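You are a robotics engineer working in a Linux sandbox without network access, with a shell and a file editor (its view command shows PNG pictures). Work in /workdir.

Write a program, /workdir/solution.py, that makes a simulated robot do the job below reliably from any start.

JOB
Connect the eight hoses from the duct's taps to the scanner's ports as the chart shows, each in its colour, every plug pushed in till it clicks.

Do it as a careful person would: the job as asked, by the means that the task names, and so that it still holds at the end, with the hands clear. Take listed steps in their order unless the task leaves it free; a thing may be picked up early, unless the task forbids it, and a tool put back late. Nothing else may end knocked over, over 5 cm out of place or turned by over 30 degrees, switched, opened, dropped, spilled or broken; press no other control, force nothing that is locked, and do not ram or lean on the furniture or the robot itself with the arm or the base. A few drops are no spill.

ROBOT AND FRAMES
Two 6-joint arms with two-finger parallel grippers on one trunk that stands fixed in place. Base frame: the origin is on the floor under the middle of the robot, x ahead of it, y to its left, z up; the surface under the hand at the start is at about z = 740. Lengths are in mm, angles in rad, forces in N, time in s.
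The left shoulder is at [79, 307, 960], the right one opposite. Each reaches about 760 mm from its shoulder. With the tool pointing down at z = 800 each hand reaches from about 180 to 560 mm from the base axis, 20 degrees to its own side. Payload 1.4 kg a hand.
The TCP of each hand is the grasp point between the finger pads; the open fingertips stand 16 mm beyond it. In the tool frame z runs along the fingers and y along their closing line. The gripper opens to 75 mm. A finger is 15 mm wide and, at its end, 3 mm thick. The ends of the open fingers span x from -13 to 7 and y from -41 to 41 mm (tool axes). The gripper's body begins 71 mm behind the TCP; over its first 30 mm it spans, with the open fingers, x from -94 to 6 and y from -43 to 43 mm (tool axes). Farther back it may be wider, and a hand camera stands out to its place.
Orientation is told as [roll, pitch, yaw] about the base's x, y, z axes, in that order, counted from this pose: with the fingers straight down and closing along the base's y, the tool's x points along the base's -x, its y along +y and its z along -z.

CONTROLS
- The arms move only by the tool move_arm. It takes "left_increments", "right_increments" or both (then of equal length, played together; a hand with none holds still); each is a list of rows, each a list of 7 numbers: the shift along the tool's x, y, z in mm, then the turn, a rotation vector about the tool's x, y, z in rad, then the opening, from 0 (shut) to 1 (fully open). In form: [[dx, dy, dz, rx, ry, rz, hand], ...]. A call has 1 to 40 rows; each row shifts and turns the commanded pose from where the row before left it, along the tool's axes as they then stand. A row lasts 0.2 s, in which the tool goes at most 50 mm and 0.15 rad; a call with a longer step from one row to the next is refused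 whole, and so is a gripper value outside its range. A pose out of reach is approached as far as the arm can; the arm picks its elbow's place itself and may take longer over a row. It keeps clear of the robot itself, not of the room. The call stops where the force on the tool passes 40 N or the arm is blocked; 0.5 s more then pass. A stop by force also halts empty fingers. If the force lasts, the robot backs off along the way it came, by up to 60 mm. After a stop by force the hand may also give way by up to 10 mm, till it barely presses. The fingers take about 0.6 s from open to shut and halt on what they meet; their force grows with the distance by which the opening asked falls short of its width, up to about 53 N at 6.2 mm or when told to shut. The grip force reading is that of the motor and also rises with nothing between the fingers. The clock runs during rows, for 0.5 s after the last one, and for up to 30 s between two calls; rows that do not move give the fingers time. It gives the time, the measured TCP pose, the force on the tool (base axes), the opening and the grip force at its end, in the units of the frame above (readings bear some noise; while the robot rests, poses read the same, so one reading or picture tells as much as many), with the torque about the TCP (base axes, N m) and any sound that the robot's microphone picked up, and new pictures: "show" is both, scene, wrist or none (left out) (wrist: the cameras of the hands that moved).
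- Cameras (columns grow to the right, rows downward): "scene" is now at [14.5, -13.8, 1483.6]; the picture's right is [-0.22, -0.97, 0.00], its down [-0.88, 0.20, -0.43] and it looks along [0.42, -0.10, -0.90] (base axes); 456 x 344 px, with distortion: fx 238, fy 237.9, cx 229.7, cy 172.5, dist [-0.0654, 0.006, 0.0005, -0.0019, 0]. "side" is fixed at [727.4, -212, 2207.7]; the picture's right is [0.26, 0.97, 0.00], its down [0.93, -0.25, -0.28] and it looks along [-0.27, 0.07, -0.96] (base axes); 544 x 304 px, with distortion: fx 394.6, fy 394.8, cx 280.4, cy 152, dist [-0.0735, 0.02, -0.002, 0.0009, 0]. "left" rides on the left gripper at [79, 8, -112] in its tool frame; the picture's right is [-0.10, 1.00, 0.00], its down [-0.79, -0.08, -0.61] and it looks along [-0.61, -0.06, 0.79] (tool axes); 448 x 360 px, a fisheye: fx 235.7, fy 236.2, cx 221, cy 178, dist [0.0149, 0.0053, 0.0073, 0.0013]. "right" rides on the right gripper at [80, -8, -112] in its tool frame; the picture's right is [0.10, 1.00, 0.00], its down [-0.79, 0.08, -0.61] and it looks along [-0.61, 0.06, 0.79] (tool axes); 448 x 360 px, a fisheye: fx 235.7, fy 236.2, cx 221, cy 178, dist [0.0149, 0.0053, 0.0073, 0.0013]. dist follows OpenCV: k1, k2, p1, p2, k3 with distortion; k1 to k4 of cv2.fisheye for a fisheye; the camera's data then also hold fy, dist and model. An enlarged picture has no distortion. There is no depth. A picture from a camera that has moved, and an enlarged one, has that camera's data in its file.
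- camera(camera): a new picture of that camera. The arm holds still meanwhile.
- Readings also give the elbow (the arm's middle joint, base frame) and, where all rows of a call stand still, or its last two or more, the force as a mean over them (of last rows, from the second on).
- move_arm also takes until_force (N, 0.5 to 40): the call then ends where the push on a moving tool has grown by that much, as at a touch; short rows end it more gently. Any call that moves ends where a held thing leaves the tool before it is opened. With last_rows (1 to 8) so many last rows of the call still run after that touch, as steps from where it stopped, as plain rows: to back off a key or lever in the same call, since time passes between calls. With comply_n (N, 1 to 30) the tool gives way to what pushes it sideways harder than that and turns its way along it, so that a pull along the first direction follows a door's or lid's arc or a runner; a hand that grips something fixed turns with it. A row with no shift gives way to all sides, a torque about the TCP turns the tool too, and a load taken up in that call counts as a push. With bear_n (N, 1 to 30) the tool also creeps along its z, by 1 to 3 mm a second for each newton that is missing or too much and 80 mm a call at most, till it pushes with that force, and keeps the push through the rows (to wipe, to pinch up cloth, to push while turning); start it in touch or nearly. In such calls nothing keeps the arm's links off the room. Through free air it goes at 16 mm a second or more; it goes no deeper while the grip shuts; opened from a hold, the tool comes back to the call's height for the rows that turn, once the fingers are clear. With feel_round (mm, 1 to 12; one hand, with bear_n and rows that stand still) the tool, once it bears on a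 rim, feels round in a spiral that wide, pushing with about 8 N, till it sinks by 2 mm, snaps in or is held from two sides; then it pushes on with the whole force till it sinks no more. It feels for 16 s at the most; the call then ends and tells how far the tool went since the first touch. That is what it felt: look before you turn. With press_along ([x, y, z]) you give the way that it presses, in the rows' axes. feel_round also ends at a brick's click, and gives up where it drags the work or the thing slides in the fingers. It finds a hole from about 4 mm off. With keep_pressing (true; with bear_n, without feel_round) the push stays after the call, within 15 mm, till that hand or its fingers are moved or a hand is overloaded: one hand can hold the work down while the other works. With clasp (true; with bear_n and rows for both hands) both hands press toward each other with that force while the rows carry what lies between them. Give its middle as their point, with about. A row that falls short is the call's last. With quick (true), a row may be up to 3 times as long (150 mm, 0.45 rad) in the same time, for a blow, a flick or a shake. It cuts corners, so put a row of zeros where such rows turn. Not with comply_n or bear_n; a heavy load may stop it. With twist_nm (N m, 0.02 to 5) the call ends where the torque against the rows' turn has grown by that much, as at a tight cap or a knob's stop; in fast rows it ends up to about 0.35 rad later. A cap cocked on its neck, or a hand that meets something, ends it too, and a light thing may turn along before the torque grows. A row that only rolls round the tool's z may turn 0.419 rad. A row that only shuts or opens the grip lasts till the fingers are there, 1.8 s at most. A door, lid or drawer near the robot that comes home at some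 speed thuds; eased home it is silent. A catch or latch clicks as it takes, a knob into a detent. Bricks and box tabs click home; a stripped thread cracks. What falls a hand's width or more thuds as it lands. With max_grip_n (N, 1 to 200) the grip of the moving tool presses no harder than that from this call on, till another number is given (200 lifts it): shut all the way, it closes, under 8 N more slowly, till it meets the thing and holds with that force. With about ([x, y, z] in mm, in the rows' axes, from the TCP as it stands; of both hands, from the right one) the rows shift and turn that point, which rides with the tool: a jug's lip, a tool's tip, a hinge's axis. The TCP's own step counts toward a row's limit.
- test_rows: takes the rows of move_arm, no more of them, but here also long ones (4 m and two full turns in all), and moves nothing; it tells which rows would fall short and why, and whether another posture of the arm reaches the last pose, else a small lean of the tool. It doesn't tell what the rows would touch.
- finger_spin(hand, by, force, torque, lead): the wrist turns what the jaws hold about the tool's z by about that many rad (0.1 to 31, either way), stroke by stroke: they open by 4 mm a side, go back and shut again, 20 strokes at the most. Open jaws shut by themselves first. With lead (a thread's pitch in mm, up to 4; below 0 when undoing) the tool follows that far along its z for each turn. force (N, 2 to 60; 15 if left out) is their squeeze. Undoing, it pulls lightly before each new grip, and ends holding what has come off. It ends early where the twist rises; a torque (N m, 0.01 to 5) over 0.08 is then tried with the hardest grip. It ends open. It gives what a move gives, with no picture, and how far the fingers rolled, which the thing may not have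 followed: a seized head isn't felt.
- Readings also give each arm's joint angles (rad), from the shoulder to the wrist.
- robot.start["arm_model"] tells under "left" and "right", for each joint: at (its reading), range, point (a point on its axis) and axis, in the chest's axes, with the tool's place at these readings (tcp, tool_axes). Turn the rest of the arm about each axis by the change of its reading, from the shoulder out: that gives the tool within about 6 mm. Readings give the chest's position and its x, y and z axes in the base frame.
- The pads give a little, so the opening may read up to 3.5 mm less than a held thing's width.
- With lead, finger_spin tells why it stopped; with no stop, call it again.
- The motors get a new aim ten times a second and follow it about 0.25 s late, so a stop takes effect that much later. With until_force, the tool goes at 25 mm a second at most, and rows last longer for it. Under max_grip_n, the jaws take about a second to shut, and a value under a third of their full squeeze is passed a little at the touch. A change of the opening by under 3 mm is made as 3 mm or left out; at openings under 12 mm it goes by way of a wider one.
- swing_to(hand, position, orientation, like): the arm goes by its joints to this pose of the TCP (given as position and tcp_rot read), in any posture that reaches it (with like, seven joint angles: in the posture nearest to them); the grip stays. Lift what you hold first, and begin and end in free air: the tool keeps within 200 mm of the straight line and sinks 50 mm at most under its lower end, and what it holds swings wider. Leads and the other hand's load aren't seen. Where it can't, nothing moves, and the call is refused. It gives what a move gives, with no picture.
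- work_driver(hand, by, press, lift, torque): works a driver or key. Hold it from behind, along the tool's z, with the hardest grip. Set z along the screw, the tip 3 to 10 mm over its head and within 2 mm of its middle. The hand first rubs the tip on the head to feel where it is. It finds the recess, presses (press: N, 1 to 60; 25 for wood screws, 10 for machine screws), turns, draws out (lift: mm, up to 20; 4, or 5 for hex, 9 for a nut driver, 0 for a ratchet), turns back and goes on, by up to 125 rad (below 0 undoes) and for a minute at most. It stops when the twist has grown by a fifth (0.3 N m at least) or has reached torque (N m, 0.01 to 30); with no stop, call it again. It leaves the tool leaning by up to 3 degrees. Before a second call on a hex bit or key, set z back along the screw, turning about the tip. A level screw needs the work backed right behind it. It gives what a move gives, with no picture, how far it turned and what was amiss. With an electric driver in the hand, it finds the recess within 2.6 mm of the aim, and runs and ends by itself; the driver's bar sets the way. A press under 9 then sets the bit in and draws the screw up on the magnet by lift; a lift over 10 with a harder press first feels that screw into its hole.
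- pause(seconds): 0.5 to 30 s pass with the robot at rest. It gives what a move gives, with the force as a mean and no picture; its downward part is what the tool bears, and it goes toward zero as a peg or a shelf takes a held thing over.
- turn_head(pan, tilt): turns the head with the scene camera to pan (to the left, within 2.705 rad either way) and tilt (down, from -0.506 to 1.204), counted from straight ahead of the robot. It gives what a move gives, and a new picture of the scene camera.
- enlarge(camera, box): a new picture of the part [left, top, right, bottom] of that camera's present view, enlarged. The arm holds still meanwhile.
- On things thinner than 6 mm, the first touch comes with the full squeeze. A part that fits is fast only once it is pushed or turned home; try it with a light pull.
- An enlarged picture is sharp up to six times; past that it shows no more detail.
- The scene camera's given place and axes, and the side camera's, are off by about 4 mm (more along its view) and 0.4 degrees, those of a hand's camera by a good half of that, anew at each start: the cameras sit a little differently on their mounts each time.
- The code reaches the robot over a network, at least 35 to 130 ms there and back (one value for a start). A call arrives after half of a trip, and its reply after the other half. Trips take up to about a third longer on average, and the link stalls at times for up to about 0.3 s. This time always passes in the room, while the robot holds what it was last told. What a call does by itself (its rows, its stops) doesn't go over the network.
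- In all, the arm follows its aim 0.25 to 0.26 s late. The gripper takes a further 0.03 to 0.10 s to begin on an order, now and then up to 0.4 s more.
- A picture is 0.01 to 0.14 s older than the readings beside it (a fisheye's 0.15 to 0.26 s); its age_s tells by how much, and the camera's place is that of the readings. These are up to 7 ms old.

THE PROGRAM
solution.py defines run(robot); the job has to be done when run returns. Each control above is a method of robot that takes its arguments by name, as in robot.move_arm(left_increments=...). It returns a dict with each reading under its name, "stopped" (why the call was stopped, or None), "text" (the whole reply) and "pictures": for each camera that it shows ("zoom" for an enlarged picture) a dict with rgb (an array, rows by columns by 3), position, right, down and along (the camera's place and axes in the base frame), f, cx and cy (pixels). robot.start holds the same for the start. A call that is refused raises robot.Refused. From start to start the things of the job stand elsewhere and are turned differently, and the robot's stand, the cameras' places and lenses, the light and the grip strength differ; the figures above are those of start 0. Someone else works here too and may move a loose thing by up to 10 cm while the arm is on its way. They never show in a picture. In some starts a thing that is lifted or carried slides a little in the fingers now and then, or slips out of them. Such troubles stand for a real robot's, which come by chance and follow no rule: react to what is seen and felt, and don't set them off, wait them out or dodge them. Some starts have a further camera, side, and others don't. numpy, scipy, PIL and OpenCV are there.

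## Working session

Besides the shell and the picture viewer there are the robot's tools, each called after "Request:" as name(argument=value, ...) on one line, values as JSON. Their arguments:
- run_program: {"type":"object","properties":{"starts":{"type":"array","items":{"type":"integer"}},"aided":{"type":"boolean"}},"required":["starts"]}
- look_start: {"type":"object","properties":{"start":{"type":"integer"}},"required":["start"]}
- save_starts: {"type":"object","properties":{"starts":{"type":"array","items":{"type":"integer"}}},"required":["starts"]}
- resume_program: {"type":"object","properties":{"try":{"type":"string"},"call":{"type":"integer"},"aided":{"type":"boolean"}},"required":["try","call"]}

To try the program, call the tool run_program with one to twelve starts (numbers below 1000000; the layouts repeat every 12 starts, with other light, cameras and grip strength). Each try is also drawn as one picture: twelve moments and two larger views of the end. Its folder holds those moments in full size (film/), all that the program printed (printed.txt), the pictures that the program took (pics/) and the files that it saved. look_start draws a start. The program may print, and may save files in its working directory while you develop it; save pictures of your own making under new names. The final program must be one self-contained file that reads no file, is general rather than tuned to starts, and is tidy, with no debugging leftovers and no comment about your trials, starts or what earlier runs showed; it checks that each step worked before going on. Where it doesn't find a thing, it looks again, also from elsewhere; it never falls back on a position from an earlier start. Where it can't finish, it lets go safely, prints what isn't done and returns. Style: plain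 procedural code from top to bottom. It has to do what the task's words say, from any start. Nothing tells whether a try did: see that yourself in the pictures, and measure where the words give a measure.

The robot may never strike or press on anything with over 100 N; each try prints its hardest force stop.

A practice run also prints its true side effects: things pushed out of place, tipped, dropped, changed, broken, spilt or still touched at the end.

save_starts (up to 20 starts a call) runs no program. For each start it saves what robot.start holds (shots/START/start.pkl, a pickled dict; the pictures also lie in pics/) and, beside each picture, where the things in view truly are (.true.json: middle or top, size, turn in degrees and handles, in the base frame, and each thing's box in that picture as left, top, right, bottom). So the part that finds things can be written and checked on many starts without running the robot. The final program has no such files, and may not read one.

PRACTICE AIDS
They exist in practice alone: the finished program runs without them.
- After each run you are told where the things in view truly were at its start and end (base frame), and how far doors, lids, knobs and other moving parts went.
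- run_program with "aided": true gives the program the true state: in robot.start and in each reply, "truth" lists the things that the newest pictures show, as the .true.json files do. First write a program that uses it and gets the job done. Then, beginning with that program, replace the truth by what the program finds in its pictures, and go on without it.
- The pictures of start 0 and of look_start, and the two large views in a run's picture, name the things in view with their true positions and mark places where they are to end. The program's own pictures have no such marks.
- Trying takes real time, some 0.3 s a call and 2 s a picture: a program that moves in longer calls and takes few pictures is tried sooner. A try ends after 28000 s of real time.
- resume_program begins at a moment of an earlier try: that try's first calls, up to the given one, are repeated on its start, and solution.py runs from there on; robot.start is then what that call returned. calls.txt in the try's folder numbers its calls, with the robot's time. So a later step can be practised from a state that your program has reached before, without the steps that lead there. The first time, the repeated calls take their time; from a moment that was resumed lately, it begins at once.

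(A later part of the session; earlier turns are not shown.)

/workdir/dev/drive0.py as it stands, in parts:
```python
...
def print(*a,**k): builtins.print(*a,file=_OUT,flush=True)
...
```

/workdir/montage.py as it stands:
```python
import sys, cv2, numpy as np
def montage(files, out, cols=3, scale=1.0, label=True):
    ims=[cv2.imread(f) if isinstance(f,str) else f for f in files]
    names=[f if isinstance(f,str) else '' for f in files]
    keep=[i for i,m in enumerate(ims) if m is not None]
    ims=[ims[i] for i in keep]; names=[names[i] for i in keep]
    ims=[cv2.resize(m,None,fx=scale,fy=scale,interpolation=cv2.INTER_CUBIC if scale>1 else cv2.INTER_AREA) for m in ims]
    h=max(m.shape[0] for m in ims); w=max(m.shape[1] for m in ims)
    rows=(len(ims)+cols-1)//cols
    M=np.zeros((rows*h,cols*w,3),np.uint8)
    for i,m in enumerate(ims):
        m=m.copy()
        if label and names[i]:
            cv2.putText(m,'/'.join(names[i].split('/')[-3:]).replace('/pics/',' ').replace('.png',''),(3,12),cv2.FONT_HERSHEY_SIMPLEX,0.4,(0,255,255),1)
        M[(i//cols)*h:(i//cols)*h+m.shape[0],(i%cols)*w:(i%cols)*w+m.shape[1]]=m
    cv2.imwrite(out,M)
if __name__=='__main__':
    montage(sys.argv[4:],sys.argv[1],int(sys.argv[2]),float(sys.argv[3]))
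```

```bash
cd /workdir && r=runs/047_start; for s in "37 325 360" "37 931 946" "39 614 629" "40 728 762" "46 855 910"; do set -- $s; echo "## $1"; awk -v a=$2 -v b=$3 '$1>=a && $1<=b' ${r}$1/out.txt | cut -c1-200; done; ls ${r}37/*table.jpg | tr '\n' ' '; ls ${r}39/*table.jpg | head -20| tr '\n' ' '; ls ${r}40/*table.jpg | head -30| tr '\n' ' '
```

```text
## 37
 325  522.8 ====== ('A', '3', 'red')
 325  522.8 checkpoint
 328  530.8   parked left [  1. -10.  -0.  -2.   3.   3.]
 329  531.6   parked right [ 6. -2. -0. -1. -7. -8.]
 334  532.7 choices 
 334  532.7 hose at [672. 256. 747.] 390 38 3.699
 334  532.7 spot (455, 20) 1
 335  539.1   move l [663. 251. 864.] err [ -6.6  -0.5 -13.3] [ 0.3  2.8 -0. ] sag [  2 -30  30 -30   0  -2] F [4.1, -1.5, 0.9]
 336  540.5   move l [663. 251. 804.] err [ 3.5  1.4 11.6] [-0.1 -2.1  0.1] sag [ 0 -2 -3  1  0  0] F [-5.6, 1.2, 0.3]
 339  544.1   move l [659. 257. 739.] err [ 4.4 -1.5 10.4] [-0.1 -1.1 -0.1] sag [-1 17 -7  2  0  1] F [-1.7, 1.0, 0.8]
 340  545.0 pinched 0.0 [ 5.59 -1.02 -8.99]
 341  546.6 TROUBLE the fingers did not close on the hose
 343  550.2   move l [663. 255. 900.] err [ -3.6   1.2 -11.9] [0.3 1.8 0.1] sag [ -1 -24  10 -14   0   1] F [4.7, -0.5, -0.3]
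 343  550.2 ====== ('A', '3', 'red')
 343  550.2 checkpoint
 345  555.5   move l [ 190.  560. 1020.] err [-2.9 -6.1 -7.5] [-0.3 -0.2  0.2] sag [ -2  -8 -10   3   3   0] F [-1.1, -1.7, -1.4]
 346  556.3   parked left [ -2.   6. -15.   3.   2.  -1.]
 351  557.3 choices 
 351  557.3 hose at [691. 294. 747.] 375 38 5.584
 351  557.3 spot (455, 20) 1
 356  568.6   move l [684. 292. 739.] err [ 4.2  0.6 11.6] [-0.1 -1.3  0.1] sag [ 1 18  1  1  2 -4] F [-2.3, 0.7, 2.0]
 357  569.6 pinched 0.0 [ 5.8   0.41 -7.29]
 358  571.1   move l [689. 293. 791.] err [-3.5  0.5 -9.9] [-0.   0.9  0. ] sag [ 1 -5 -1  1  2 -4] F [-0.2, 0.4, -0.4]
 358  571.1 TROUBLE the fingers did not close on the hose
 360  574.3   move l [686. 293. 882.] err [ -6.2   0.2 -13.1] [0.1 2.6 0.1] sag [  1 -30  30 -30   2  -4] F [4.9, 0.9, 0.5]
 360  574.3 ====== ('A', '3', 'red')
 360  574.3 checkpoint
## 37
 931 1369.6 ====== ('H', '6', 'blue')
 931 1369.6 checkpoint
 932 1370.9   move l [ 368. -266.  982.] err [-0.5  4.  -9.6] [1.1 0.6 0.1] sag [  0  30 -30  30  -8   1] F [-1.1, 2.4, 0.0]
 934 1377.0   parked left [ -7. -14.   8. -11.   8.   8.]
 935 1377.8   parked right [-2. -0. -6.  3. -2. -6.]
 940 1378.9 choices 
 945 1382.8 choices 
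 945 1382.8 TROUBLE no blue hose can be taken
 946 1384.5 ====== ('H', '6', 'blue')
 946 1384.5 checkpoint
## 39
 614  949.0 ====== ('H', '6', 'blue')
 614  949.0 checkpoint
 617  956.6   parked left [  0.   6. -10.   1.   2.  -5.]
 618  957.4   parked right [ 3. -7. 11. -2. -5. -0.]
 623  958.5 choices 
 628  962.6 choices 
 628  962.6 TROUBLE no blue hose can be taken
 629  964.5 ====== ('H', '6', 'blue')
 629  964.5 checkpoint
## 40
 728 1015.3 ====== ('H', '6', 'blue')
 728 1015.3 checkpoint
 731 1022.1   parked left [-1.  2. -0. -1. 10. -5.]
 732 1022.9   parked right [-2. -4.  1. -4. -5. -2.]
 737 1024.0 choices 
 737 1024.0 hose at [ 660. -331.  747.] 360 38 5.776
 737 1024.0 spot (385, 20) 1
 742 1035.0   move r [ 644. -335.  739.] err [ 3.8  1.5 13.5] [ 0.1 -1.1  0.2] sag [-1 24  2 -4  2  1] F [-4.9, -0.3, 4.9]
 743 1036.0 pinched 0.0 [ 7.43  1.54 -6.34]
 744 1037.6   move r [ 651. -334.  792.] err [-5.4  0.5 -9.4] [0.2 1.1 0.1] sag [ -1   0 -14   3   2   1] F [-0.9, -0.3, -0.4]
 744 1037.6 TROUBLE the fingers did not close on the hose
 746 1040.9 ====== ('H', '6', 'blue')
 746 1040.9 checkpoint
 747 1042.6   move r [ 647. -333.  987.] err [-1.2  1.  12.4] [-0.  -1.1  0.1] sag [-1  8 -6 -2  2  1] F [-2.4, -0.3, -1.4]
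 749 1047.2   parked right [ -1. -10.  10.  -4.   2.  -3.]
 754 1048.3 choices 
 754 1048.3 hose at [ 664. -330.  747.] 360 38 8.415
 754 1048.3 spot (385, 20) -1
 759 1059.3   move r [ 652. -338.  739.] err [ 6.7  0.7 13.9] [-0.1 -1.6  0.1] sag [ 1 20 -4 -1 -1  1] F [-2.1, 0.1, 2.3]
 760 1060.5 pinched 0.0 [ 8.57  1.64 -6.09]
 761 1062.1 TROUBLE the fingers did not close on the hose
## 46
 855 1291.8 ====== ('H', '6', 'blue')
 855 1291.8 checkpoint
 858 1299.2   parked left [ -2.  11. -12.  -1.   3.  -1.]
 859 1300.1   parked right [ -2.  10. -15.   6.  -4.   2.]
 864 1301.2 choices 
 864 1301.2 hose at [ 609. -497.  747.] 300 38 3.084
 864 1301.2 spot (385, 20) -1
 869 1312.2   move r [ 599. -486.  739.] err [ 7.2 -2.4 13. ] [-0.5 -2.  -0. ] sag [-2 16 13 -5 -1  1] F [0.7, -0.3, 3.3]
 870 1313.2 pinched 0.0 [11.69 -2.77 -5.8 ]
 871 1314.8 TROUBLE the fingers did not close on the hose
 873 1318.3 ====== ('H', '6', 'blue')
 873 1318.3 checkpoint
 874 1319.8   move r [ 606. -487.  959.] err [-3.2  0.6 -9.9] [ 0.5  1.9 -0.1] sag [ -2 -23  18 -28  -1   1] F [4.1, -1.2, 0.4]
 876 1324.1   parked right [ -4.  11. -10.   9.   1.   2.]
 881 1325.2 choices 
 881 1325.2 hose at [ 659. -475.  747.] 315 38 3.083
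 881 1325.2 spot (385, 20) 1
 882 1331.0   move r [ 651. -467.  864.] err [ -4.3   2.5 -15.8] [0.6 2.6 0.3] sag [ -1 -30  30 -30  -1  -1] F [4.3, -0.6, 0.2]
 883 1332.4   move r [ 651. -467.  804.] err [ 7.8 -4.2 24.8] [-0.9 -3.6 -0.6] sag [-1  8  5  1  2 -1] F [-6.0, 2.1, -0.6]
 886 1336.2   move r [ 640. -473.  739.] err [ 4.5  0.9 10.7] [-0.3 -0.8 -0.1] sag [ 0 18  5 -2  2 -1] F [-2.4, 0.7, 2.7]
 887 1337.2 pinched 0.0 [  5.53   1.52 -10.62]
 888 1338.9   move r [ 646. -472.  788.] err [ -5.2   1.4 -11.3] [0.4 1.5 0.1] sag [ 0 -2 -6  1  2 -3] F [0.5, 0.0, -2.5]
 888 1338.9 TROUBLE the fingers did not close on the hose
 890 1342.5   move r [ 642. -470.  900.] err [ -3.3  -1.3 -11.9] [ 0.5  1.9 -0.2] sag [  0 -30  30 -30   2  -3] F [3.5, -0.2, 0.2]
 890 1342.5 ====== ('H', '6', 'blue')
 890 1342.5 checkpoint
 893 1349.7   parked right [ -0.  14. -13.   2.   3.   3.]
 898 1350.8 choices 
 898 1350.8 hose at [ 615. -535.  747.] 300 38 3.43
 898 1350.8 spot (385, 20) -1
 903 1361.7   move r [ 607. -526.  739.] err [ 0.7 -0.9 11.3] [-0.4 -0.3 -0.1] sag [ 0 26 -3 -9 -4  1] F [-3.9, 2.4, 5.7]
 904 1362.7 pinched 3.3 [ 5.9  -2.58 -8.43]
runs/047_start37/0018_table.jpg runs/047_start37/0092_table.jpg runs/047_start37/0104_table.jpg runs/047_start37/0118_table.jpg runs/047_start37/0138_table.jpg runs/047_start37/0239_table.jpg runs/047_start37/0259_table.jpg runs/047_start37/0334_table.jpg runs/047_start37/0351_table.jpg runs/047_start37/0368_table.jpg runs/047_start37/0385_table.jpg runs/047_start37/0402_table.jpg runs/047_start37/0419_table.jpg runs/047_start37/0436_table.jpg runs/047_start37/0453_table.jpg runs/047_start37/0470_table.jpg runs/047_start37/0487_table.jpg runs/047_start37/0504_table.jpg runs/047_start37/0521_table.jpg runs/047_start37/0738_table.jpg runs/047_start37/0819_table.jpg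 runs/047_start37/0845_table.jpg runs/047_start37/0940_table.jpg runs/047_start37/0945_table.jpg runs/047_start37/0951_table.jpg runs/047_start37/0956_table.jpg runs/047_start37/0962_table.jpg runs/047_start37/0967_table.jpg runs/047_start37/0973_table.jpg runs/047_start37/0978_table.jpg runs/047_start37/0984_table.jpg runs/047_start37/0989_table.jpg runs/047_start37/0995_table.jpg runs/047_start37/1000_table.jpg runs/047_start37/1006_table.jpg runs/047_start37/1011_table.jpg runs/047_start37/1017_table.jpg runs/047_start37/1022_table.jpg runs/047_start37/1028_table.jpg runs/047_start37/1033_table.jpg runs/047_start37/1039_table.jpg runs/047_start37/1044_table.jpg runs/047_start37/1050_table.jpg runs/047_start37/1055_table.jpg runs/047_start37/1061_table.jpg runs/047_start37/1078_table.jpg runs/047_start37/1095_table.jpg runs/047_start37/1112_table.jpg runs/047_start37/1129_table.jpg runs/047_start37/1146_table.jpg runs/047_start37/1163_table.jpg runs/047_start37/1180_table.jpg runs/047_start37/1197_table.jpg runs/047_start37/1214_table.jpg runs/047_start37/1231_table.jpg runs/047_start37/1248_table.jpg runs/047_start37/1253_table.jpg runs/047_start37/1259_table.jpg runs/047_start37/1264_table.jpg runs/047_start37/1270_table.jpg runs/047_start37/1275_table.jpg runs/047_start37/1281_table.jpg runs/047_start37/1286_table.jpg runs/047_start37/1292_table.jpg runs/047_start37/1297_table.jpg runs/047_start37/1303_table.jpg runs/047_start37/1308_table.jpg runs/047_start37/1314_table.jpg runs/047_start37/1319_table.jpg runs/047_start37/1325_table.jpg runs/047_start37/1330_table.jpg runs/047_start37/1336_table.jpg runs/047_start37/1341_table.jpg runs/047_start37/1347_table.jpg runs/047_start37/1352_table.jpg runs/047_start37/1358_table.jpg runs/047_start37/1363_table.jpg runs/047_start39/0018_table.jpg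 runs/047_start39/0090_table.jpg runs/047_start39/0168_table.jpg runs/047_start39/0276_table.jpg runs/047_start39/0296_table.jpg runs/047_start39/0388_table.jpg runs/047_start39/0466_table.jpg runs/047_start39/0545_table.jpg runs/047_start39/0623_table.jpg runs/047_start39/0628_table.jpg runs/047_start39/0634_table.jpg runs/047_start39/0639_table.jpg runs/047_start39/0645_table.jpg runs/047_start39/0650_table.jpg runs/047_start39/0656_table.jpg runs/047_start39/0661_table.jpg runs/047_start39/0667_table.jpg runs/047_start39/0672_table.jpg runs/047_start39/0678_table.jpg runs/047_start39/0683_table.jpg runs/047_start40/0018_table.jpg runs/047_start40/0091_table.jpg runs/047_start40/0171_table.jpg runs/047_start40/0344_table.jpg runs/047_start40/0374_table.jpg runs/047_start40/0379_table.jpg runs/047_start40/0385_table.jpg runs/047_start40/0390_table.jpg runs/047_start40/0396_table.jpg runs/047_start40/0401_table.jpg runs/047_start40/0407_table.jpg runs/047_start40/0412_table.jpg runs/047_start40/0418_table.jpg runs/047_start40/0423_table.jpg runs/047_start40/0429_table.jpg runs/047_start40/0434_table.jpg runs/047_start40/0440_table.jpg runs/047_start40/0445_table.jpg runs/047_start40/0451_table.jpg runs/047_start40/0456_table.jpg runs/047_start40/0462_table.jpg runs/047_start40/0467_table.jpg runs/047_start40/0473_table.jpg runs/047_start40/0478_table.jpg runs/047_start40/0484_table.jpg runs/047_start40/0557_table.jpg runs/047_start40/0652_table.jpg runs/047_start40/0737_table.jpg runs/047_start40/0754_table.jpg runs/047_start40/0771_table.jpg 
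```

```bash
cd /workdir && r=runs/047_start; python3 montage.py tmp/m.png 4 0.7 ${r}37/0334_table.jpg ${r}37/0940_table.jpg ${r}39/0623_table.jpg ${r}40/0737_table.jpg ${r}37/0521_table.jpg ${r}39/0388_table.jpg ${r}40/0344_table.jpg ${r}46/0864_table.jpg
```

```text
(no output)
```

View /workdir/tmp/m.png

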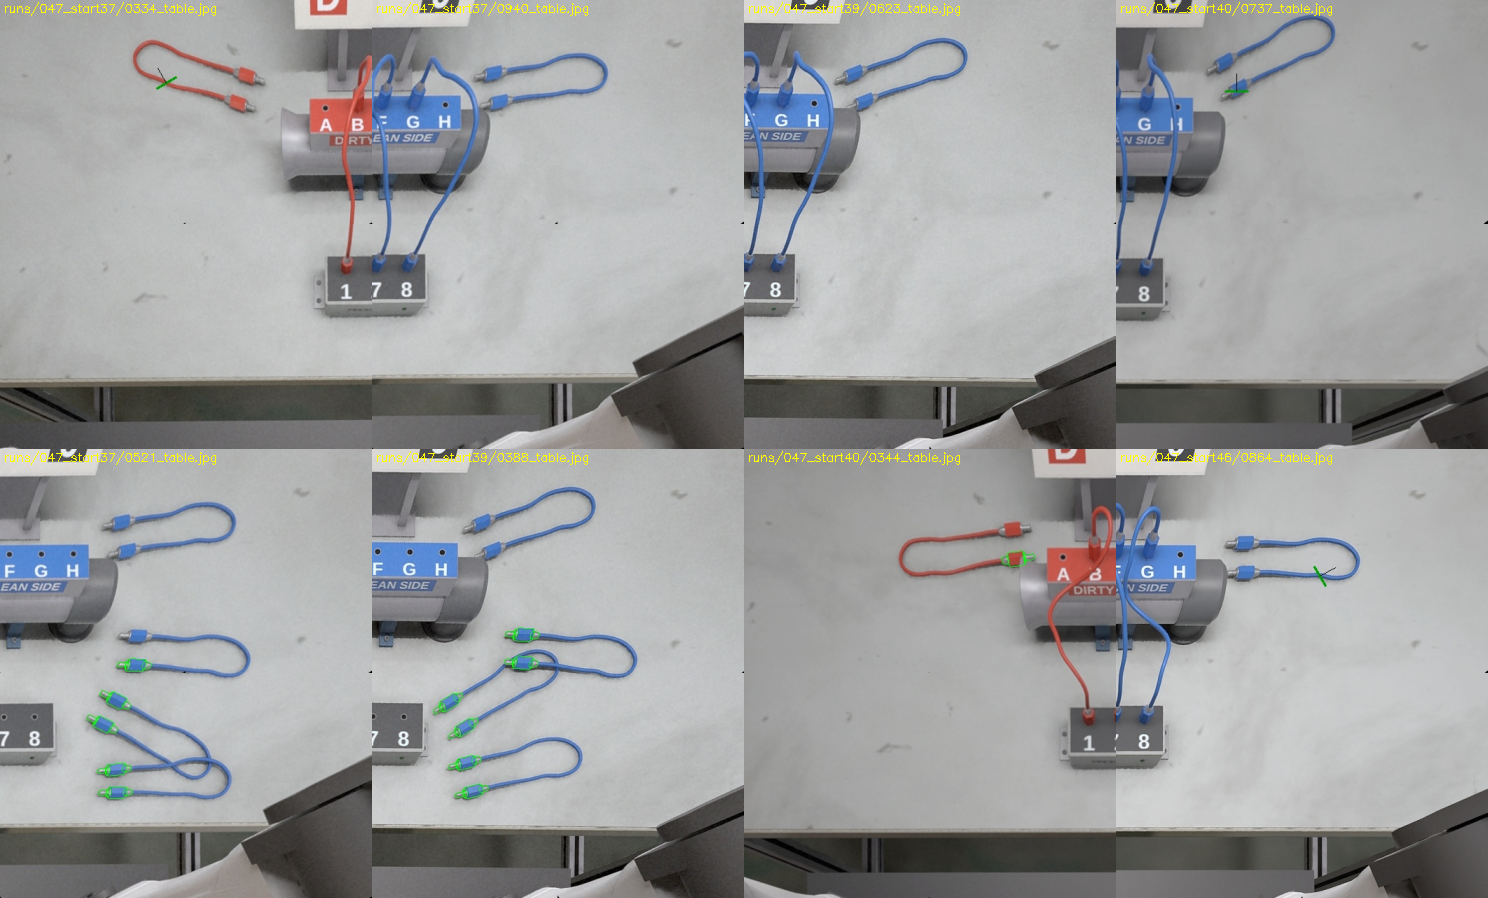

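```bash
cd /workdir && cat > dev/pin.py <<'E'
import sys,re,numpy as np
for d in sys.argv[1:]:
    cur=None; last=None
    for l in open(d+'/out.txt'):
        t=l[12:]
        m=re.match(r'hose at \[\s*(\S+)\s+(\S+)\s+\S+\] (\S+) (\S+) (\S+)',t)
        if m: cur=(l[:4],)+tuple(float(x) for x in m.groups())
        elif t.startswith('pinched') and cur:
            x,y=cur[1:3]; s=1 if y>-20 else -1; r=np.hypot(x-60,y-300*s); b=np.degrees(np.arctan2(y-300*s,x-60))
            if r>float(__import__('os').environ.get('R',0)): print(d[-11:],cur[0],'r %.0f rel %.0f tilt %.0f cost %.1f'%(r,(cur[3]-b+180)%360-180,cur[4],cur[5]),t.strip())
            cur=None
E
R=500 python3 dev/pin.py runs/042_start* runs/047_start{36,38,39,41,42,43,44,45,46,47}; python3 dev/pin.py runs/047_start{37,40} | head -22; diff <(sed -n '/^def best_pinch/,/^def joined/p' src/p7_table.py) <(sed -n '/^def best_pinch/,/^def bend_side/p' dev/src_v2/p7_table.py)
```

```text
/042_start1  244 r 522 rel -71 tilt 25 cost 0.9 pinched 3.0 [-5.78 -1.97 -7.91]
/042_start1  370 r 619 rel 35 tilt 48 cost 4.1 pinched 0.0 [  6.56   0.64 -11.08]
/042_start1  387 r 635 rel 32 tilt 48 cost 4.8 pinched 0.0 [ 8.92 -2.2  -8.26]
/042_start1  404 r 609 rel -52 tilt 48 cost 3.7 pinched 0.0 [ -3.48  -2.21 -10.75]
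/042_start1  421 r 617 rel 49 tilt 48 cost 5.0 pinched 3.0 [ 6.05 -1.69 -7.98]
/042_start1  737 r 512 rel -62 tilt 10 cost 0.3 pinched 3.4 [ 3.34 -1.89 -4.98]
/042_start1  836 r 506 rel -56 tilt 10 cost 0.8 pinched 3.4 [ 1.79 -2.   -3.38]
/042_start1  929 r 504 rel -43 tilt 10 cost 0.9 pinched 3.4 [-1.92  0.34 -3.51]
/042_start1  995 r 543 rel -49 tilt 25 cost 1.1 pinched 3.4 [ 2.82 -3.86  0.67]
/042_start1 1035 r 632 rel 3 tilt 38 cost 1.6 pinched 4.2 [ -2.59 -10.21   4.1 ]
042_start10  272 r 576 rel 46 tilt 38 cost 2.5 pinched 3.1 [7.56 0.59 4.81]
042_start10  721 r 581 rel -52 tilt 38 cost 2.7 pinched 2.6 [ 8.07 -5.96 -6.39]
042_start10  761 r 561 rel -3 tilt 25 cost 0.8 pinched 3.4 [-3.57 -8.11 -9.58]
042_start10  824 r 535 rel -65 tilt 25 cost 0.8 pinched 3.1 [-4.26 -1.92 -7.09]
042_start11  652 r 526 rel 74 tilt 25 cost 0.7 pinched 3.1 [-2.2   0.99 -6.86]
/042_start3  543 r 661 rel -27 tilt 48 cost 3.6 pinched 2.2 [10.82 -5.29  3.25]
/042_start3  583 r 573 rel -6 tilt 25 cost 1.0 pinched 2.8 [ 3.34  4.75 -2.18]
/042_start4  242 r 564 rel -59 tilt 38 cost 1.6 pinched 2.0 [-2.79 -0.98  2.09]
/042_start4  567 r 661 rel -20 tilt 48 cost 3.1 pinched 3.1 [ 8.38  0.13 -4.77]
/042_start5  582 r 522 rel -77 tilt 25 cost 0.7 pinched 3.1 [-2.11  1.44 -3.58]
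/042_start5 1005 r 501 rel 81 tilt 10 cost 0.3 pinched 3.6 [-0.67 -0.24 -5.79]
/042_start5 1045 r 510 rel 62 tilt 10 cost 0.6 pinched 3.1 [-0.32 -1.5  -5.99]
/042_start5 1196 r 508 rel -24 tilt 10 cost 0.1 pinched 3.8 [-6.72 -4.52 -6.1 ]
/042_start6  237 r 534 rel -66 tilt 25 cost 0.6 pinched 3.4 [ 3.17  2.26 -5.34]
/042_start7  527 r 526 rel -67 tilt 25 cost 0.9 pinched 2.9 [ 8.65 -1.26 -1.62]
/042_start9  461 r 512 rel -50 tilt 10 cost 0.3 pinched 3.1 [ 2.09 -1.62 -5.22]
/042_start9  521 r 510 rel -55 tilt 10 cost 0.4 pinched 3.1 [ 2.89 -2.12 -4.52]
/042_start9  732 r 506 rel 90 tilt 10 cost 0.3 pinched 2.9 [11.61 -3.91 -4.06]
/042_start9  860 r 610 rel -38 tilt 38 cost 1.6 pinched 3.1 [-3.43 -5.68  2.91]
047_start36  602 r 506 rel 101 tilt 10 cost 0.5 pinched 3.3 [10.1  -3.52 -3.99]
047_start36  692 r 584 rel -49 tilt 38 cost 2.5 pinched 3.3 [ 7.93 -6.19  7.02]
047_start41  421 r 521 rel -78 tilt 25 cost 0.7 pinched 3.0 [-1.06  1.04 -3.38]
047_start41  873 r 558 rel -44 tilt 25 cost 0.6 pinched 3.3 [-0.6   1.4  -3.58]
047_start42  246 r 535 rel -67 tilt 25 cost 0.7 pinched 3.1 [ 2.16  0.47 -5.25]
047_start43  936 r 533 rel -66 tilt 25 cost 0.9 pinched 3.0 [12.84 -1.18 -1.64]
047_start45  219 r 535 rel -65 tilt 25 cost 1.4 pinched 3.3 [ 2.1  -0.21 -2.23]
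047_start45 1059 r 510 rel 60 tilt 10 cost 0.4 pinched 3.6 [ 8.83 -3.39 -3.92]
047_start45 1155 r 613 rel -37 tilt 38 cost 1.6 pinched 3.3 [-3.11 -6.39  3.27]
047_start46  275 r 596 rel 41 tilt 38 cost 3.5 pinched 2.4 [ 0.74 -3.54  2.83]
047_start46  864 r 583 rel -40 tilt 38 cost 3.1 pinched 0.0 [11.69 -2.77 -5.8 ]
047_start46  881 r 624 rel -29 tilt 38 cost 3.1 pinched 0.0 [  5.53   1.52 -10.62]
047_start46  898 r 603 rel -37 tilt 38 cost 3.4 pinched 3.3 [ 5.9  -2.58 -8.43]
047_start37  118 r 426 rel -95 tilt 10 cost 0.3 pinched 3.7 [-8.15  2.41 -8.48]
047_start37  239 r 511 rel -11 tilt 10 cost 0.6 pinched 3.7 [-0.94 -1.76 -8.49]
047_start37  334 r 614 rel 34 tilt 38 cost 3.7 pinched 0.0 [ 5.59 -1.02 -8.99]
047_start37  351 r 631 rel 16 tilt 38 cost 5.6 pinched 0.0 [ 5.8   0.41 -7.29]
047_start37  368 r 616 rel 34 tilt 38 cost 5.6 pinched 0.0 [  2.62   4.22 -11.37]
047_start37  385 r 594 rel 15 tilt 38 cost 6.5 pinched 0.0 [  2.14   0.96 -13.1 ]
047_start37  402 r 634 rel 15 tilt 38 cost 6.6 pinched 0.0 [  6.34  -0.97 -12.71]
047_start37  419 r 618 rel 34 tilt 38 cost 7.5 pinched 0.0 [  2.9   -1.07 -11.64]
047_start37  436 r 635 rel 15 tilt 38 cost 7.5 pinched 0.0 [  4.23   4.08 -12.9 ]
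047_start37  453 r 593 rel 15 tilt 38 cost 8.3 pinched 0.0 [  5.49  -2.72 -11.17]
047_start37  470 r 633 rel 15 tilt 38 cost 8.3 pinched 0.0 [  5.36  -2.62 -10.2 ]
047_start37  487 r 618 rel 34 tilt 38 cost 9.4 pinched 0.0 [  1.5    0.24 -11.22]
047_start37  504 r 633 rel 15 tilt 38 cost 10.3 pinched 0.0 [ 6.59 -2.93 -9.47]
047_start37 1061 r 633 rel 15 tilt 38 cost 6.3 pinched 0.0 [  5.89  -0.97 -12.87]
047_start37 1078 r 594 rel 15 tilt 38 cost 6.7 pinched 0.0 [  2.9   -2.77 -11.64]
047_start37 1095 r 633 rel 15 tilt 38 cost 8.5 pinched 0.0 [  6.34  -0.72 -12.91]
047_start37 1112 r 618 rel 34 tilt 38 cost 3.4 pinched 0.0 [ -1.42   4.93 -11.63]
047_start37 1129 r 618 rel 34 tilt 38 cost 5.4 pinched 0.0 [ -1.07   6.99 -11.64]
047_start37 1146 r 618 rel 34 tilt 38 cost 7.4 pinched 0.0 [ -2.74   5.01 -11.23]
047_start37 1163 r 592 rel 15 tilt 38 cost 8.4 pinched 0.0 [  2.08  -1.09 -13.15]
047_start37 1180 r 633 rel 15 tilt 38 cost 10.3 pinched 0.0 [  6.06  -2.59 -12.79]
047_start37 1197 r 618 rel 34 tilt 38 cost 9.4 pinched 0.0 [  2.28   0.31 -11.3 ]
10c10
<         for back, skew, tilt in itertools.product((0, 180), (0, -15, 15, -30, 30), (10, -10, 25, 38)):
---
>         for back, skew, tilt in itertools.product((0, 180), (0, -15, 15, -30, 30), (10, -10, 25, 38, 48)):
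40c40
< def joined_to(view, middle):
---
> def bend_side(view, middle, way):
```

```bash
cd /workdir && r=runs/047_start; for s in "37 660 712" "38 405 432" "38 798 820" "44 256 297"; do set -- $s; echo "## $1"; awk -v a=$2 -v b=$3 '$1>=a && $1<=b' ${r}$1/out.txt | grep -v -E "slide|track" | cut -c1-190; done
```

```text
## 37
 660 1002.8   nudge 4 11.2 got [-0.4 -0.1  0.1  0.  14.8 -0.4]
 661 1002.8 watch l 7 s 0.97 ahead -1.3 left 0.7 h 6.1 view 0.7 0.7 lean 0.5 held [19.6 -0.5 30.8]
 661 1002.8 TRY l 7 ahead -1.3 left 0.7 h 6.1 skew 16 cam 42
 667 1008.4 watch l 7 s 0.96 ahead 0.7 left 0.2 h -2.7 view -0.1 0.2 lean 0.2 held [19.2 -0.2 31.5]
 667 1008.4 ENTER left 7 0 2.679 True
 667 1008.4   press 14
 669 1011.1 watch r E s 0.66 ahead 0.3 left -1.9 h -6.5 view -2.4 -0.2 lean 3.1 held [20.5 -0.2 25.8]
 669 1011.1 SEAL right E 14 6.641
 669 1011.1   press 14
 671 1013.7 watch l 7 s 0.93 ahead 3.0 left 0.2 h -8.0 view 0.4 -0.1 lean 0.4 held [19.4 -0.8 31.1]
 671 1013.7 SEAL left 7 14 7.914
 671 1013.7   press 28
 673 1016.4 watch r E s 0.51 ahead 1.7 left -0.7 h -7.5 view -0.7 -0.4 lean 2.8 held [19.2  0.1 27.3]
 673 1016.4   depth 7.509
 673 1016.4   press 34
 674 1016.4   !! move_arm ['right hand out of reach, approached as far as the arm can: row 2 (row 2: the arm would meet the other arm; short by 7.0 mm and 0.017 rad)', 'stopped in row 3 (rig
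 675 1018.2 watch r E s 0.04 ahead 1.0 left 1.6 h -8.3 view 0.6 1.8 lean 5.7 held [17.8  0.2 28.3]
 675 1018.2   depth 8.999
 675 1018.2   press 40
 676 1018.2   !! move_arm ['right hand out of reach, approached as far as the arm can: row 2 (row 2: the arm would meet the other arm; short by 51.0 mm and 0.175 rad)', 'stopped in row 3 (ri
 677 1019.9 watch r E s 0.44 ahead 3.8 left 1.7 h -8.2 view 2.4 -0.3 lean 5.9 held [16.7  0.2 29.7]
 677 1019.9   depth 8.532
 679 1024.9   move r [ 553. -203.  877.] err [ -8.8  -8.1 -10. ] [-1.6  3.3 -1.3] sag [  7 -12   7 -30  15   4] F [-4.1, -3.0, 0.6]
 680 1024.9 standing r [ 558. -196.  863.] pin -7.3 y -0.4 dep 19.9 th 29.9 side -6.1 roll 3 mis 0.23 q 0.62 w 28.6
 681 1027.0   move r [ 554. -199.  873.] err [ -8.4 -12.5  -4.6] [-1.9  2.7 -1.4] sag [ 16 -20  14 -30  30   4] F [-4.4, -4.5, 0.9]
 682 1027.0 standing r [ 559. -194.  861.] pin -8.6 y 2.9 dep 21.3 th 25.3 side -1.1 roll 4 mis 0.21 q 0.61 w 28.6
 683 1029.0   move r [ 555. -196.  871.] err [-9.8 -9.1 -1.6] [-2.   2.7 -1. ] sag [ 20 -26  24 -30  30   8] F [-5.3, -5.3, -0.1]
 684 1029.0 standing r [ 557. -194.  861.] pin -4.1 y -0.2 dep 18.3 th 28.6 side 0.5 roll 8 mis 0.21 q 0.60 w 28.6
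 685 1030.9   move r [ 555. -196.  871.] err [-11.   -9.5   0.9] [-1.8  2.7 -0.5] sag [ 25 -28  30 -30  30   6] F [-5.1, -4.4, 0.6]
 686 1030.9 standing r [ 549. -205.  871.] pin -1.8 y -3.3 dep 3.9 th 30.3 side -0.4 roll 27 mis 0.25 q 0.39 w 28.6
 686 1030.9 TROUBLE the fingers do not get round the plug in its hole
 688 1034.2   move r [ 523. -223.  920.] err [-0.4 13.9 -9.5] [1.1 0.5 1. ] sag [ 10 -30  30 -17  17  11] F [3.1, 0.5, -0.7]
 690 1037.7   move r [ 553. -203.  877.] err [-19.9   1.   13.2] [0.4 3.2 0. ] sag [  8  -1  24 -30   6  17] F [-2.9, -1.4, 8.0]
 691 1037.7 standing r [ 561. -198.  859.] pin 15.8 y -19.4 dep 34.1 th 26.6 side -2.8 roll 8 mis 0.31 q 0.46 w 29.2
 692 1039.9   move r [ 557. -202.  868.] err [-22.4   0.4  19.8] [0.2 3.7 0.1] sag [  5  30  30 -30  -2  24] F [-10.0, -3.4, 13.1]
 693 1039.9 standing r [ 561. -198.  855.] pin 17.0 y -18.5 dep 34.3 th 28.9 side -1.7 roll 8 mis 0.31 q 0.35 w 28.9
 694 1042.0   move r [ 557. -202.  865.] err [-22.6  -0.1  22.5] [0.2 3.7 0.3] sag [  3  30  30 -30 -13  25] F [-10.7, -2.4, 15.6]
 695 1042.0 standing r [ 544. -216.  871.] pin 15.0 y -16.6 dep 5.7 th 22.9 side -1.0 roll -11 mis 0.32 q 0.38 w 28.9
 696 1044.0   move r [ 540. -220.  881.] err [-6.4 11.9  7.8] [1.8 0.7 1.6] sag [ -7  30  30 -30 -30  21] F [-1.5, 1.4, 12.7]
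 697 1044.0 standing r [ 537. -228.  874.] pin 18.6 y -15.9 dep -2.6 th 29.3 side -2.9 roll 25 mis 0.37 q 0.35 w 28.9
 697 1044.0 TROUBLE the fingers do not get round the plug in its hole
 699 1047.3   move r [ 516. -233.  930.] err [ -4.3  -5.9 -34.9] [-1.8  3.9 -0. ] sag [ -5 -15  10 -19 -13  17] F [-0.3, -0.8, -1.2]
 701 1050.5   move r [ 553. -203.  877.] err [-6.  -9.5 -7.8] [-1.1  2.2 -0.8] sag [  4 -19  12 -30  -4  14] F [0.1, -2.3, 0.1]
 702 1050.5 standing r [ 554. -202.  868.] pin -5.3 y 1.4 dep 11.9 th 27.0 side -3.5 roll 28 mis 0.21 q 0.58 w 28.6
 703 1052.4   move r [ 550. -206.  877.] err [-3.8 -7.7 -5.1] [-1.5  1.3 -0.7] sag [  8 -29  13 -30  12  14] F [-2.0, -2.8, 0.1]
 704 1052.4 standing r [ 550. -207.  871.] pin -3.5 y 1.5 dep 6.7 th 23.0 side 0.9 roll 6 mis 0.23 q 0.53 w 28.6
 706 1054.3 standing r [ 549. -207.  872.] pin 0.8 y 0.3 dep 8.6 th 27.0 side 4.8 roll 15 mis 0.26 q 0.44 w 28.6
 708 1056.3 standing r [ 538. -223.  880.] pin 7.9 y -4.9 dep -9.4 th 28.7 side -1.6 roll 26 mis 0.28 q 0.51 w 28.6
 708 1056.3 TROUBLE the fingers do not get round the plug in its hole
## 38
 405  602.1   !! move_arm ['heard: snap']
 405  604.8 SEAT left A 28
 409  611.5   press 14
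 411  613.9 watch r 3 s 0.89 ahead 2.8 left -0.9 h -7.3 view -1.1 -0.7 lean 0.9 held [23.5  0.5 25.1]
 411  613.9   depth 7.585
 414  618.7 standing r [287. -13. 807.] pin 9.5 y 0.7 dep 23.6 th 30.4 side -0.2 roll -10 mis 0.08 q 0.71 w 28.6
 416  620.8 standing r [287. -13. 804.] pin 9.2 y 2.0 dep 12.1 th 26.4 side 0.2 roll -10 mis 0.04 q 0.74 w 28.6
 418  622.6 standing r [286. -13. 804.] pin 10.7 y 0.3 dep 6.9 th 26.8 side 0.1 roll -10 mis 0.04 q 0.73 w 28.6
 420  624.3 standing r [287. -14. 804.] pin 10.0 y 0.4 dep 6.2 th 27.3 side -0.1 roll -10 mis 0.04 q 0.72 w 28.6
 420  624.3 TROUBLE the fingers do not get round the plug in its hole
 425  630.2 standing r [288. -14. 807.] pin 12.3 y -1.5 dep 20.3 th 30.6 side -0.7 roll -10 mis 0.06 q 0.77 w 29.6
 427  632.2 standing r [287. -14. 805.] pin 5.2 y 0.8 dep 12.7 th 25.0 side 0.1 roll -11 mis 0.04 q 0.72 w 29.6
 429  634.4 held r [286. -14. 805.] pin 5.9 y 0.6 dep 11.9 th 25.1 side -0.7 roll -10 mis 0.04 q 0.71 w 15.0
 429  634.4   press 38
 430  634.4   !! move_arm ['heard: snap']
 430  638.7 SEAT right 3 38ss
## 38
 799 1207.8 watch l 8 s 0.90 ahead 4.9 left 0.7 h -8.3 view 2.2 -0.5 lean 0.9 held [26.  -0.5 22.1]
 799 1207.8 SEAL left 8 14 8.121
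 799 1207.8   press 28
 800 1207.8   !! move_arm ['heard: snap']
 800 1210.4 SEAT right G 28
 804 1216.5   press 14
 806 1218.9 watch l 8 s 0.90 ahead 5.0 left 0.7 h -8.7 view 2.0 -0.5 lean 1.2 held [26.3 -0.2 22.1]
 806 1218.9   depth 8.551
 807 1220.3 TROUBLE a place is out of reach
 809 1222.8   move l [ 290. -240.  822.] err [-0.4  3.2 -9.2] [ 1.1  0.4 -0. ] sag [ -5 -13  12 -26   7  -9] F [0.1, 0.0, -1.1]
 810 1223.9 TROUBLE a place is out of reach
 813 1227.6 TROUBLE a place is out of reach
 816 1231.3 TROUBLE a place is out of reach
## 44
 258  380.4   press 14
 260  382.8 watch r 1 s 0.93 ahead 3.9 left -0.2 h -8.8 view -0.0 0.2 lean 0.6 held [21.9 -0.6 26.5]
 260  382.8   depth 8.709
 262  387.6   move r [295.  89. 799.] err [-11.5  -6.7  -1.8] [-1.6  1.6  0.2] sag [ -6  13 -10 -12 -11   6] F [-5.2, -2.0, 1.7]
 263  387.6 standing r [296.  86. 798.] pin -7.1 y -7.3 dep 8.3 th 20.5 side -1.9 roll -23 mis 0.10 q 0.67 w 28.7
 264  389.7   move r [292.  82. 807.] err [-7.7  0.9 -9.3] [-0.1  2.1  0.1] sag [ -6  -3  -9 -13 -29  22] F [-2.2, 1.5, -3.0]
 265  389.7 standing r [299.  89. 796.] pin -4.9 y -6.8 dep 13.6 th 26.5 side -1.8 roll -4 mis 0.08 q 0.67 w 28.7
 266  391.4   move r [295.  85. 805.] err [-10.   -5.   -5.3] [-0.7  1.7  0.5] sag [-13  -1 -25 -18 -30  26] F [-6.3, -1.2, -2.4]
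 267  391.4 standing r [301.  92. 794.] pin -5.5 y -4.9 dep 19.6 th 23.8 side -0.8 roll -30 mis 0.11 q 0.73 w 28.7
 268  393.3   move r [297.  87. 803.] err [-11.1  -5.9  -4.8] [-1.4  2.1  0.4] sag [-20  -2 -30 -30 -30  30] F [-7.3, -3.1, -0.2]
 269  393.3 standing r [300.  91. 795.] pin -5.2 y -4.8 dep 15.8 th 27.2 side -0.3 roll -30 mis 0.06 q 0.77 w 28.7
 269  393.3 TROUBLE the fingers do not get round the plug in its hole
 271  396.6   move r [267.  56. 838.] err [20.9  8.5  9.8] [ 1.9 -4.2 -1.3] sag [ -7   0 -14   0   3  19] F [0.9, 1.3, -0.6]
 273  399.6   move r [295.  89. 799.] err [ 7.5  3.8 12. ] [ 1.2 -1.6 -0.5] sag [-4 15 -8  1 13 18] F [-1.8, -2.8, 3.2]
 274  399.6 standing r [295.  88. 798.] pin 15.6 y 2.3 dep -1.5 th 25.7 side -0.3 roll -1 mis 0.08 q 0.69 w 28.7
 275  401.5   move r [291.  83. 807.] err [9.9 8.7 4.7] [ 1.9 -1.7 -0.3] sag [ 0 12  3 25 18 13] F [1.5, 2.2, 2.6]
 276  401.5 standing r [294.  90. 797.] pin 16.5 y 4.2 dep 1.6 th 27.7 side 1.5 roll -1 mis 0.10 q 0.64 w 28.7
 277  403.5   move r [290.  85. 806.] err [7.3 7.5 5. ] [ 1.5 -1.8  0.2] sag [ 0 12 10 30 25  3] F [1.4, 1.6, 2.1]
 278  403.5 standing r [292.  89. 797.] pin 15.3 y 1.0 dep 0.9 th 31.0 side -0.8 roll -28 mis 0.10 q 0.76 w 28.7
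 279  405.4   move r [289.  84. 806.] err [6.5 5.  4.8] [ 1.6 -1.4 -0.4] sag [ 3 18  8 30 30  3] F [0.8, -0.1, 2.1]
 280  405.4 standing r [294.  90. 795.] pin 13.9 y 1.4 dep 7.7 th 29.5 side -0.7 roll -28 mis 0.05 q 0.70 w 28.7
 280  405.4 TROUBLE the fingers do not get round the plug in its hole
 282  408.9   move r [276.  66. 849.] err [ -9.9  -9.1 -14. ] [-2.5  2.   0.2] sag [-2  4 -4 17 25  8] F [1.1, 2.5, -0.8]
 284  412.0   move r [295.  89. 799.] err [-8.2 -4.   4.1] [-0.7  1.4 -0. ] sag [-5 16 -9 -7 16 16] F [-4.3, -3.2, 4.1]
 285  412.0 standing r [298.  92. 794.] pin 0.5 y -5.0 dep 15.1 th 23.3 side -0.8 roll -20 mis 0.09 q 0.70 w 28.7
 287  414.0 standing r [297.  89. 796.] pin 1.1 y -4.8 dep 10.8 th 25.4 side -0.4 roll -0 mis 0.06 q 0.72 w 28.4
 289  415.7 standing r [296.  87. 798.] pin 1.5 y -4.2 dep 7.7 th 23.5 side -0.8 roll -1 mis 0.10 q 0.69 w 28.4
 291  417.6 standing r [297.  89. 796.] pin 2.8 y -3.8 dep 10.9 th 26.2 side 0.1 roll 0 mis 0.11 q 0.69 w 28.4
 293  419.2 held r [290.  78. 805.] pin 1.4 y -1.0 dep -5.0 th 12.1 side -0.4 roll 18 mis 0.14 q 0.77 w 13.0
 293  419.2   press 38
 294  419.2   !! move_arm ['heard: snap', 'stopped in row 4 (right hand): the force on the tool passed its limit at 43 N (the readings are from after the stop); the commanded pose is now the
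 294  422.4 SEAT right 1 38sss
 296  425.1   move r [270.  60. 837.] err [11.8 -1.8 -3.8] [-0.7 -1.8 -0.8] sag [ -4 -10   5 -15   6  20] F [0.8, 1.8, -0.1]
 297  427.1 ====== ('A', '3', 'red')
 297  427.1 checkpoint
```

```bash
cd /workdir && r=runs/047_start44; python3 montage.py tmp/m.png 5 0.62 $r/0260_watch.jpg $r/026{3,5,7,9}_standing.jpg $r/027{4,6,8}_standing.jpg $r/0280_standing.jpg $r/0293_held.jpg; grep -c . $r/out.txt; grep -E "move [lr] " $r/out.txt | awk '{print $1}' | wc -l; for s in 36 37 38 39 40 41 42 43 44 45 46 47; do echo -n "$s: "; grep parked runs/047_start$s/out.txt | python3 -c "
import sys,re,numpy as np
for h in ('left','right'): pass
L=sys.stdin.read().split('\n')
for h in ('left','right'):
    a=np.array([[float(x) for x in re.findall(r'-?\d+\.',l.split('[')[1])] for l in L if h in l]); print(h,np.abs(a-np.median(a,0)).max(0).astype(int),end=' ')
print()"; done
```

```text
776
53
36: left [ 5 12 11  7  6  7] right [ 4 13 13  8  8  5] 
37: left [ 7 21 23 14  9 10] right [ 5 10  8  6  5  8] 
38: left [ 4 10 13  9  9  5] right [ 5 12 12  8  4  9] 
39: left [ 8 17 12  5  8  5] right [11 11  9  8 11  9] 
40: left [ 4 10  9  5 13  7] right [ 6 14 15 11  8  7] 
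41: left [ 8 14 14 12  8 12] right [ 7  8 12 11  9  6] 
42: left [ 3 11 13  5  7  4] right [ 4 12 15  5  6  3] 
43: left [ 6 10 11 11  6  8] right [ 8 12 15  6 10  7] 
44: left [ 7 11 17  9 12 10] right [ 9  8 11 10 10  9] 
45: left [ 5 13 15  9  6 10] right [ 4 10 13  9  8  8] 
46: left [ 6 20 10  8  8  8] right [ 5 15 18  9 10  8] 
47: left [ 7  8 11  5 11  8] right [ 4 10  9  6  8  5] 
```

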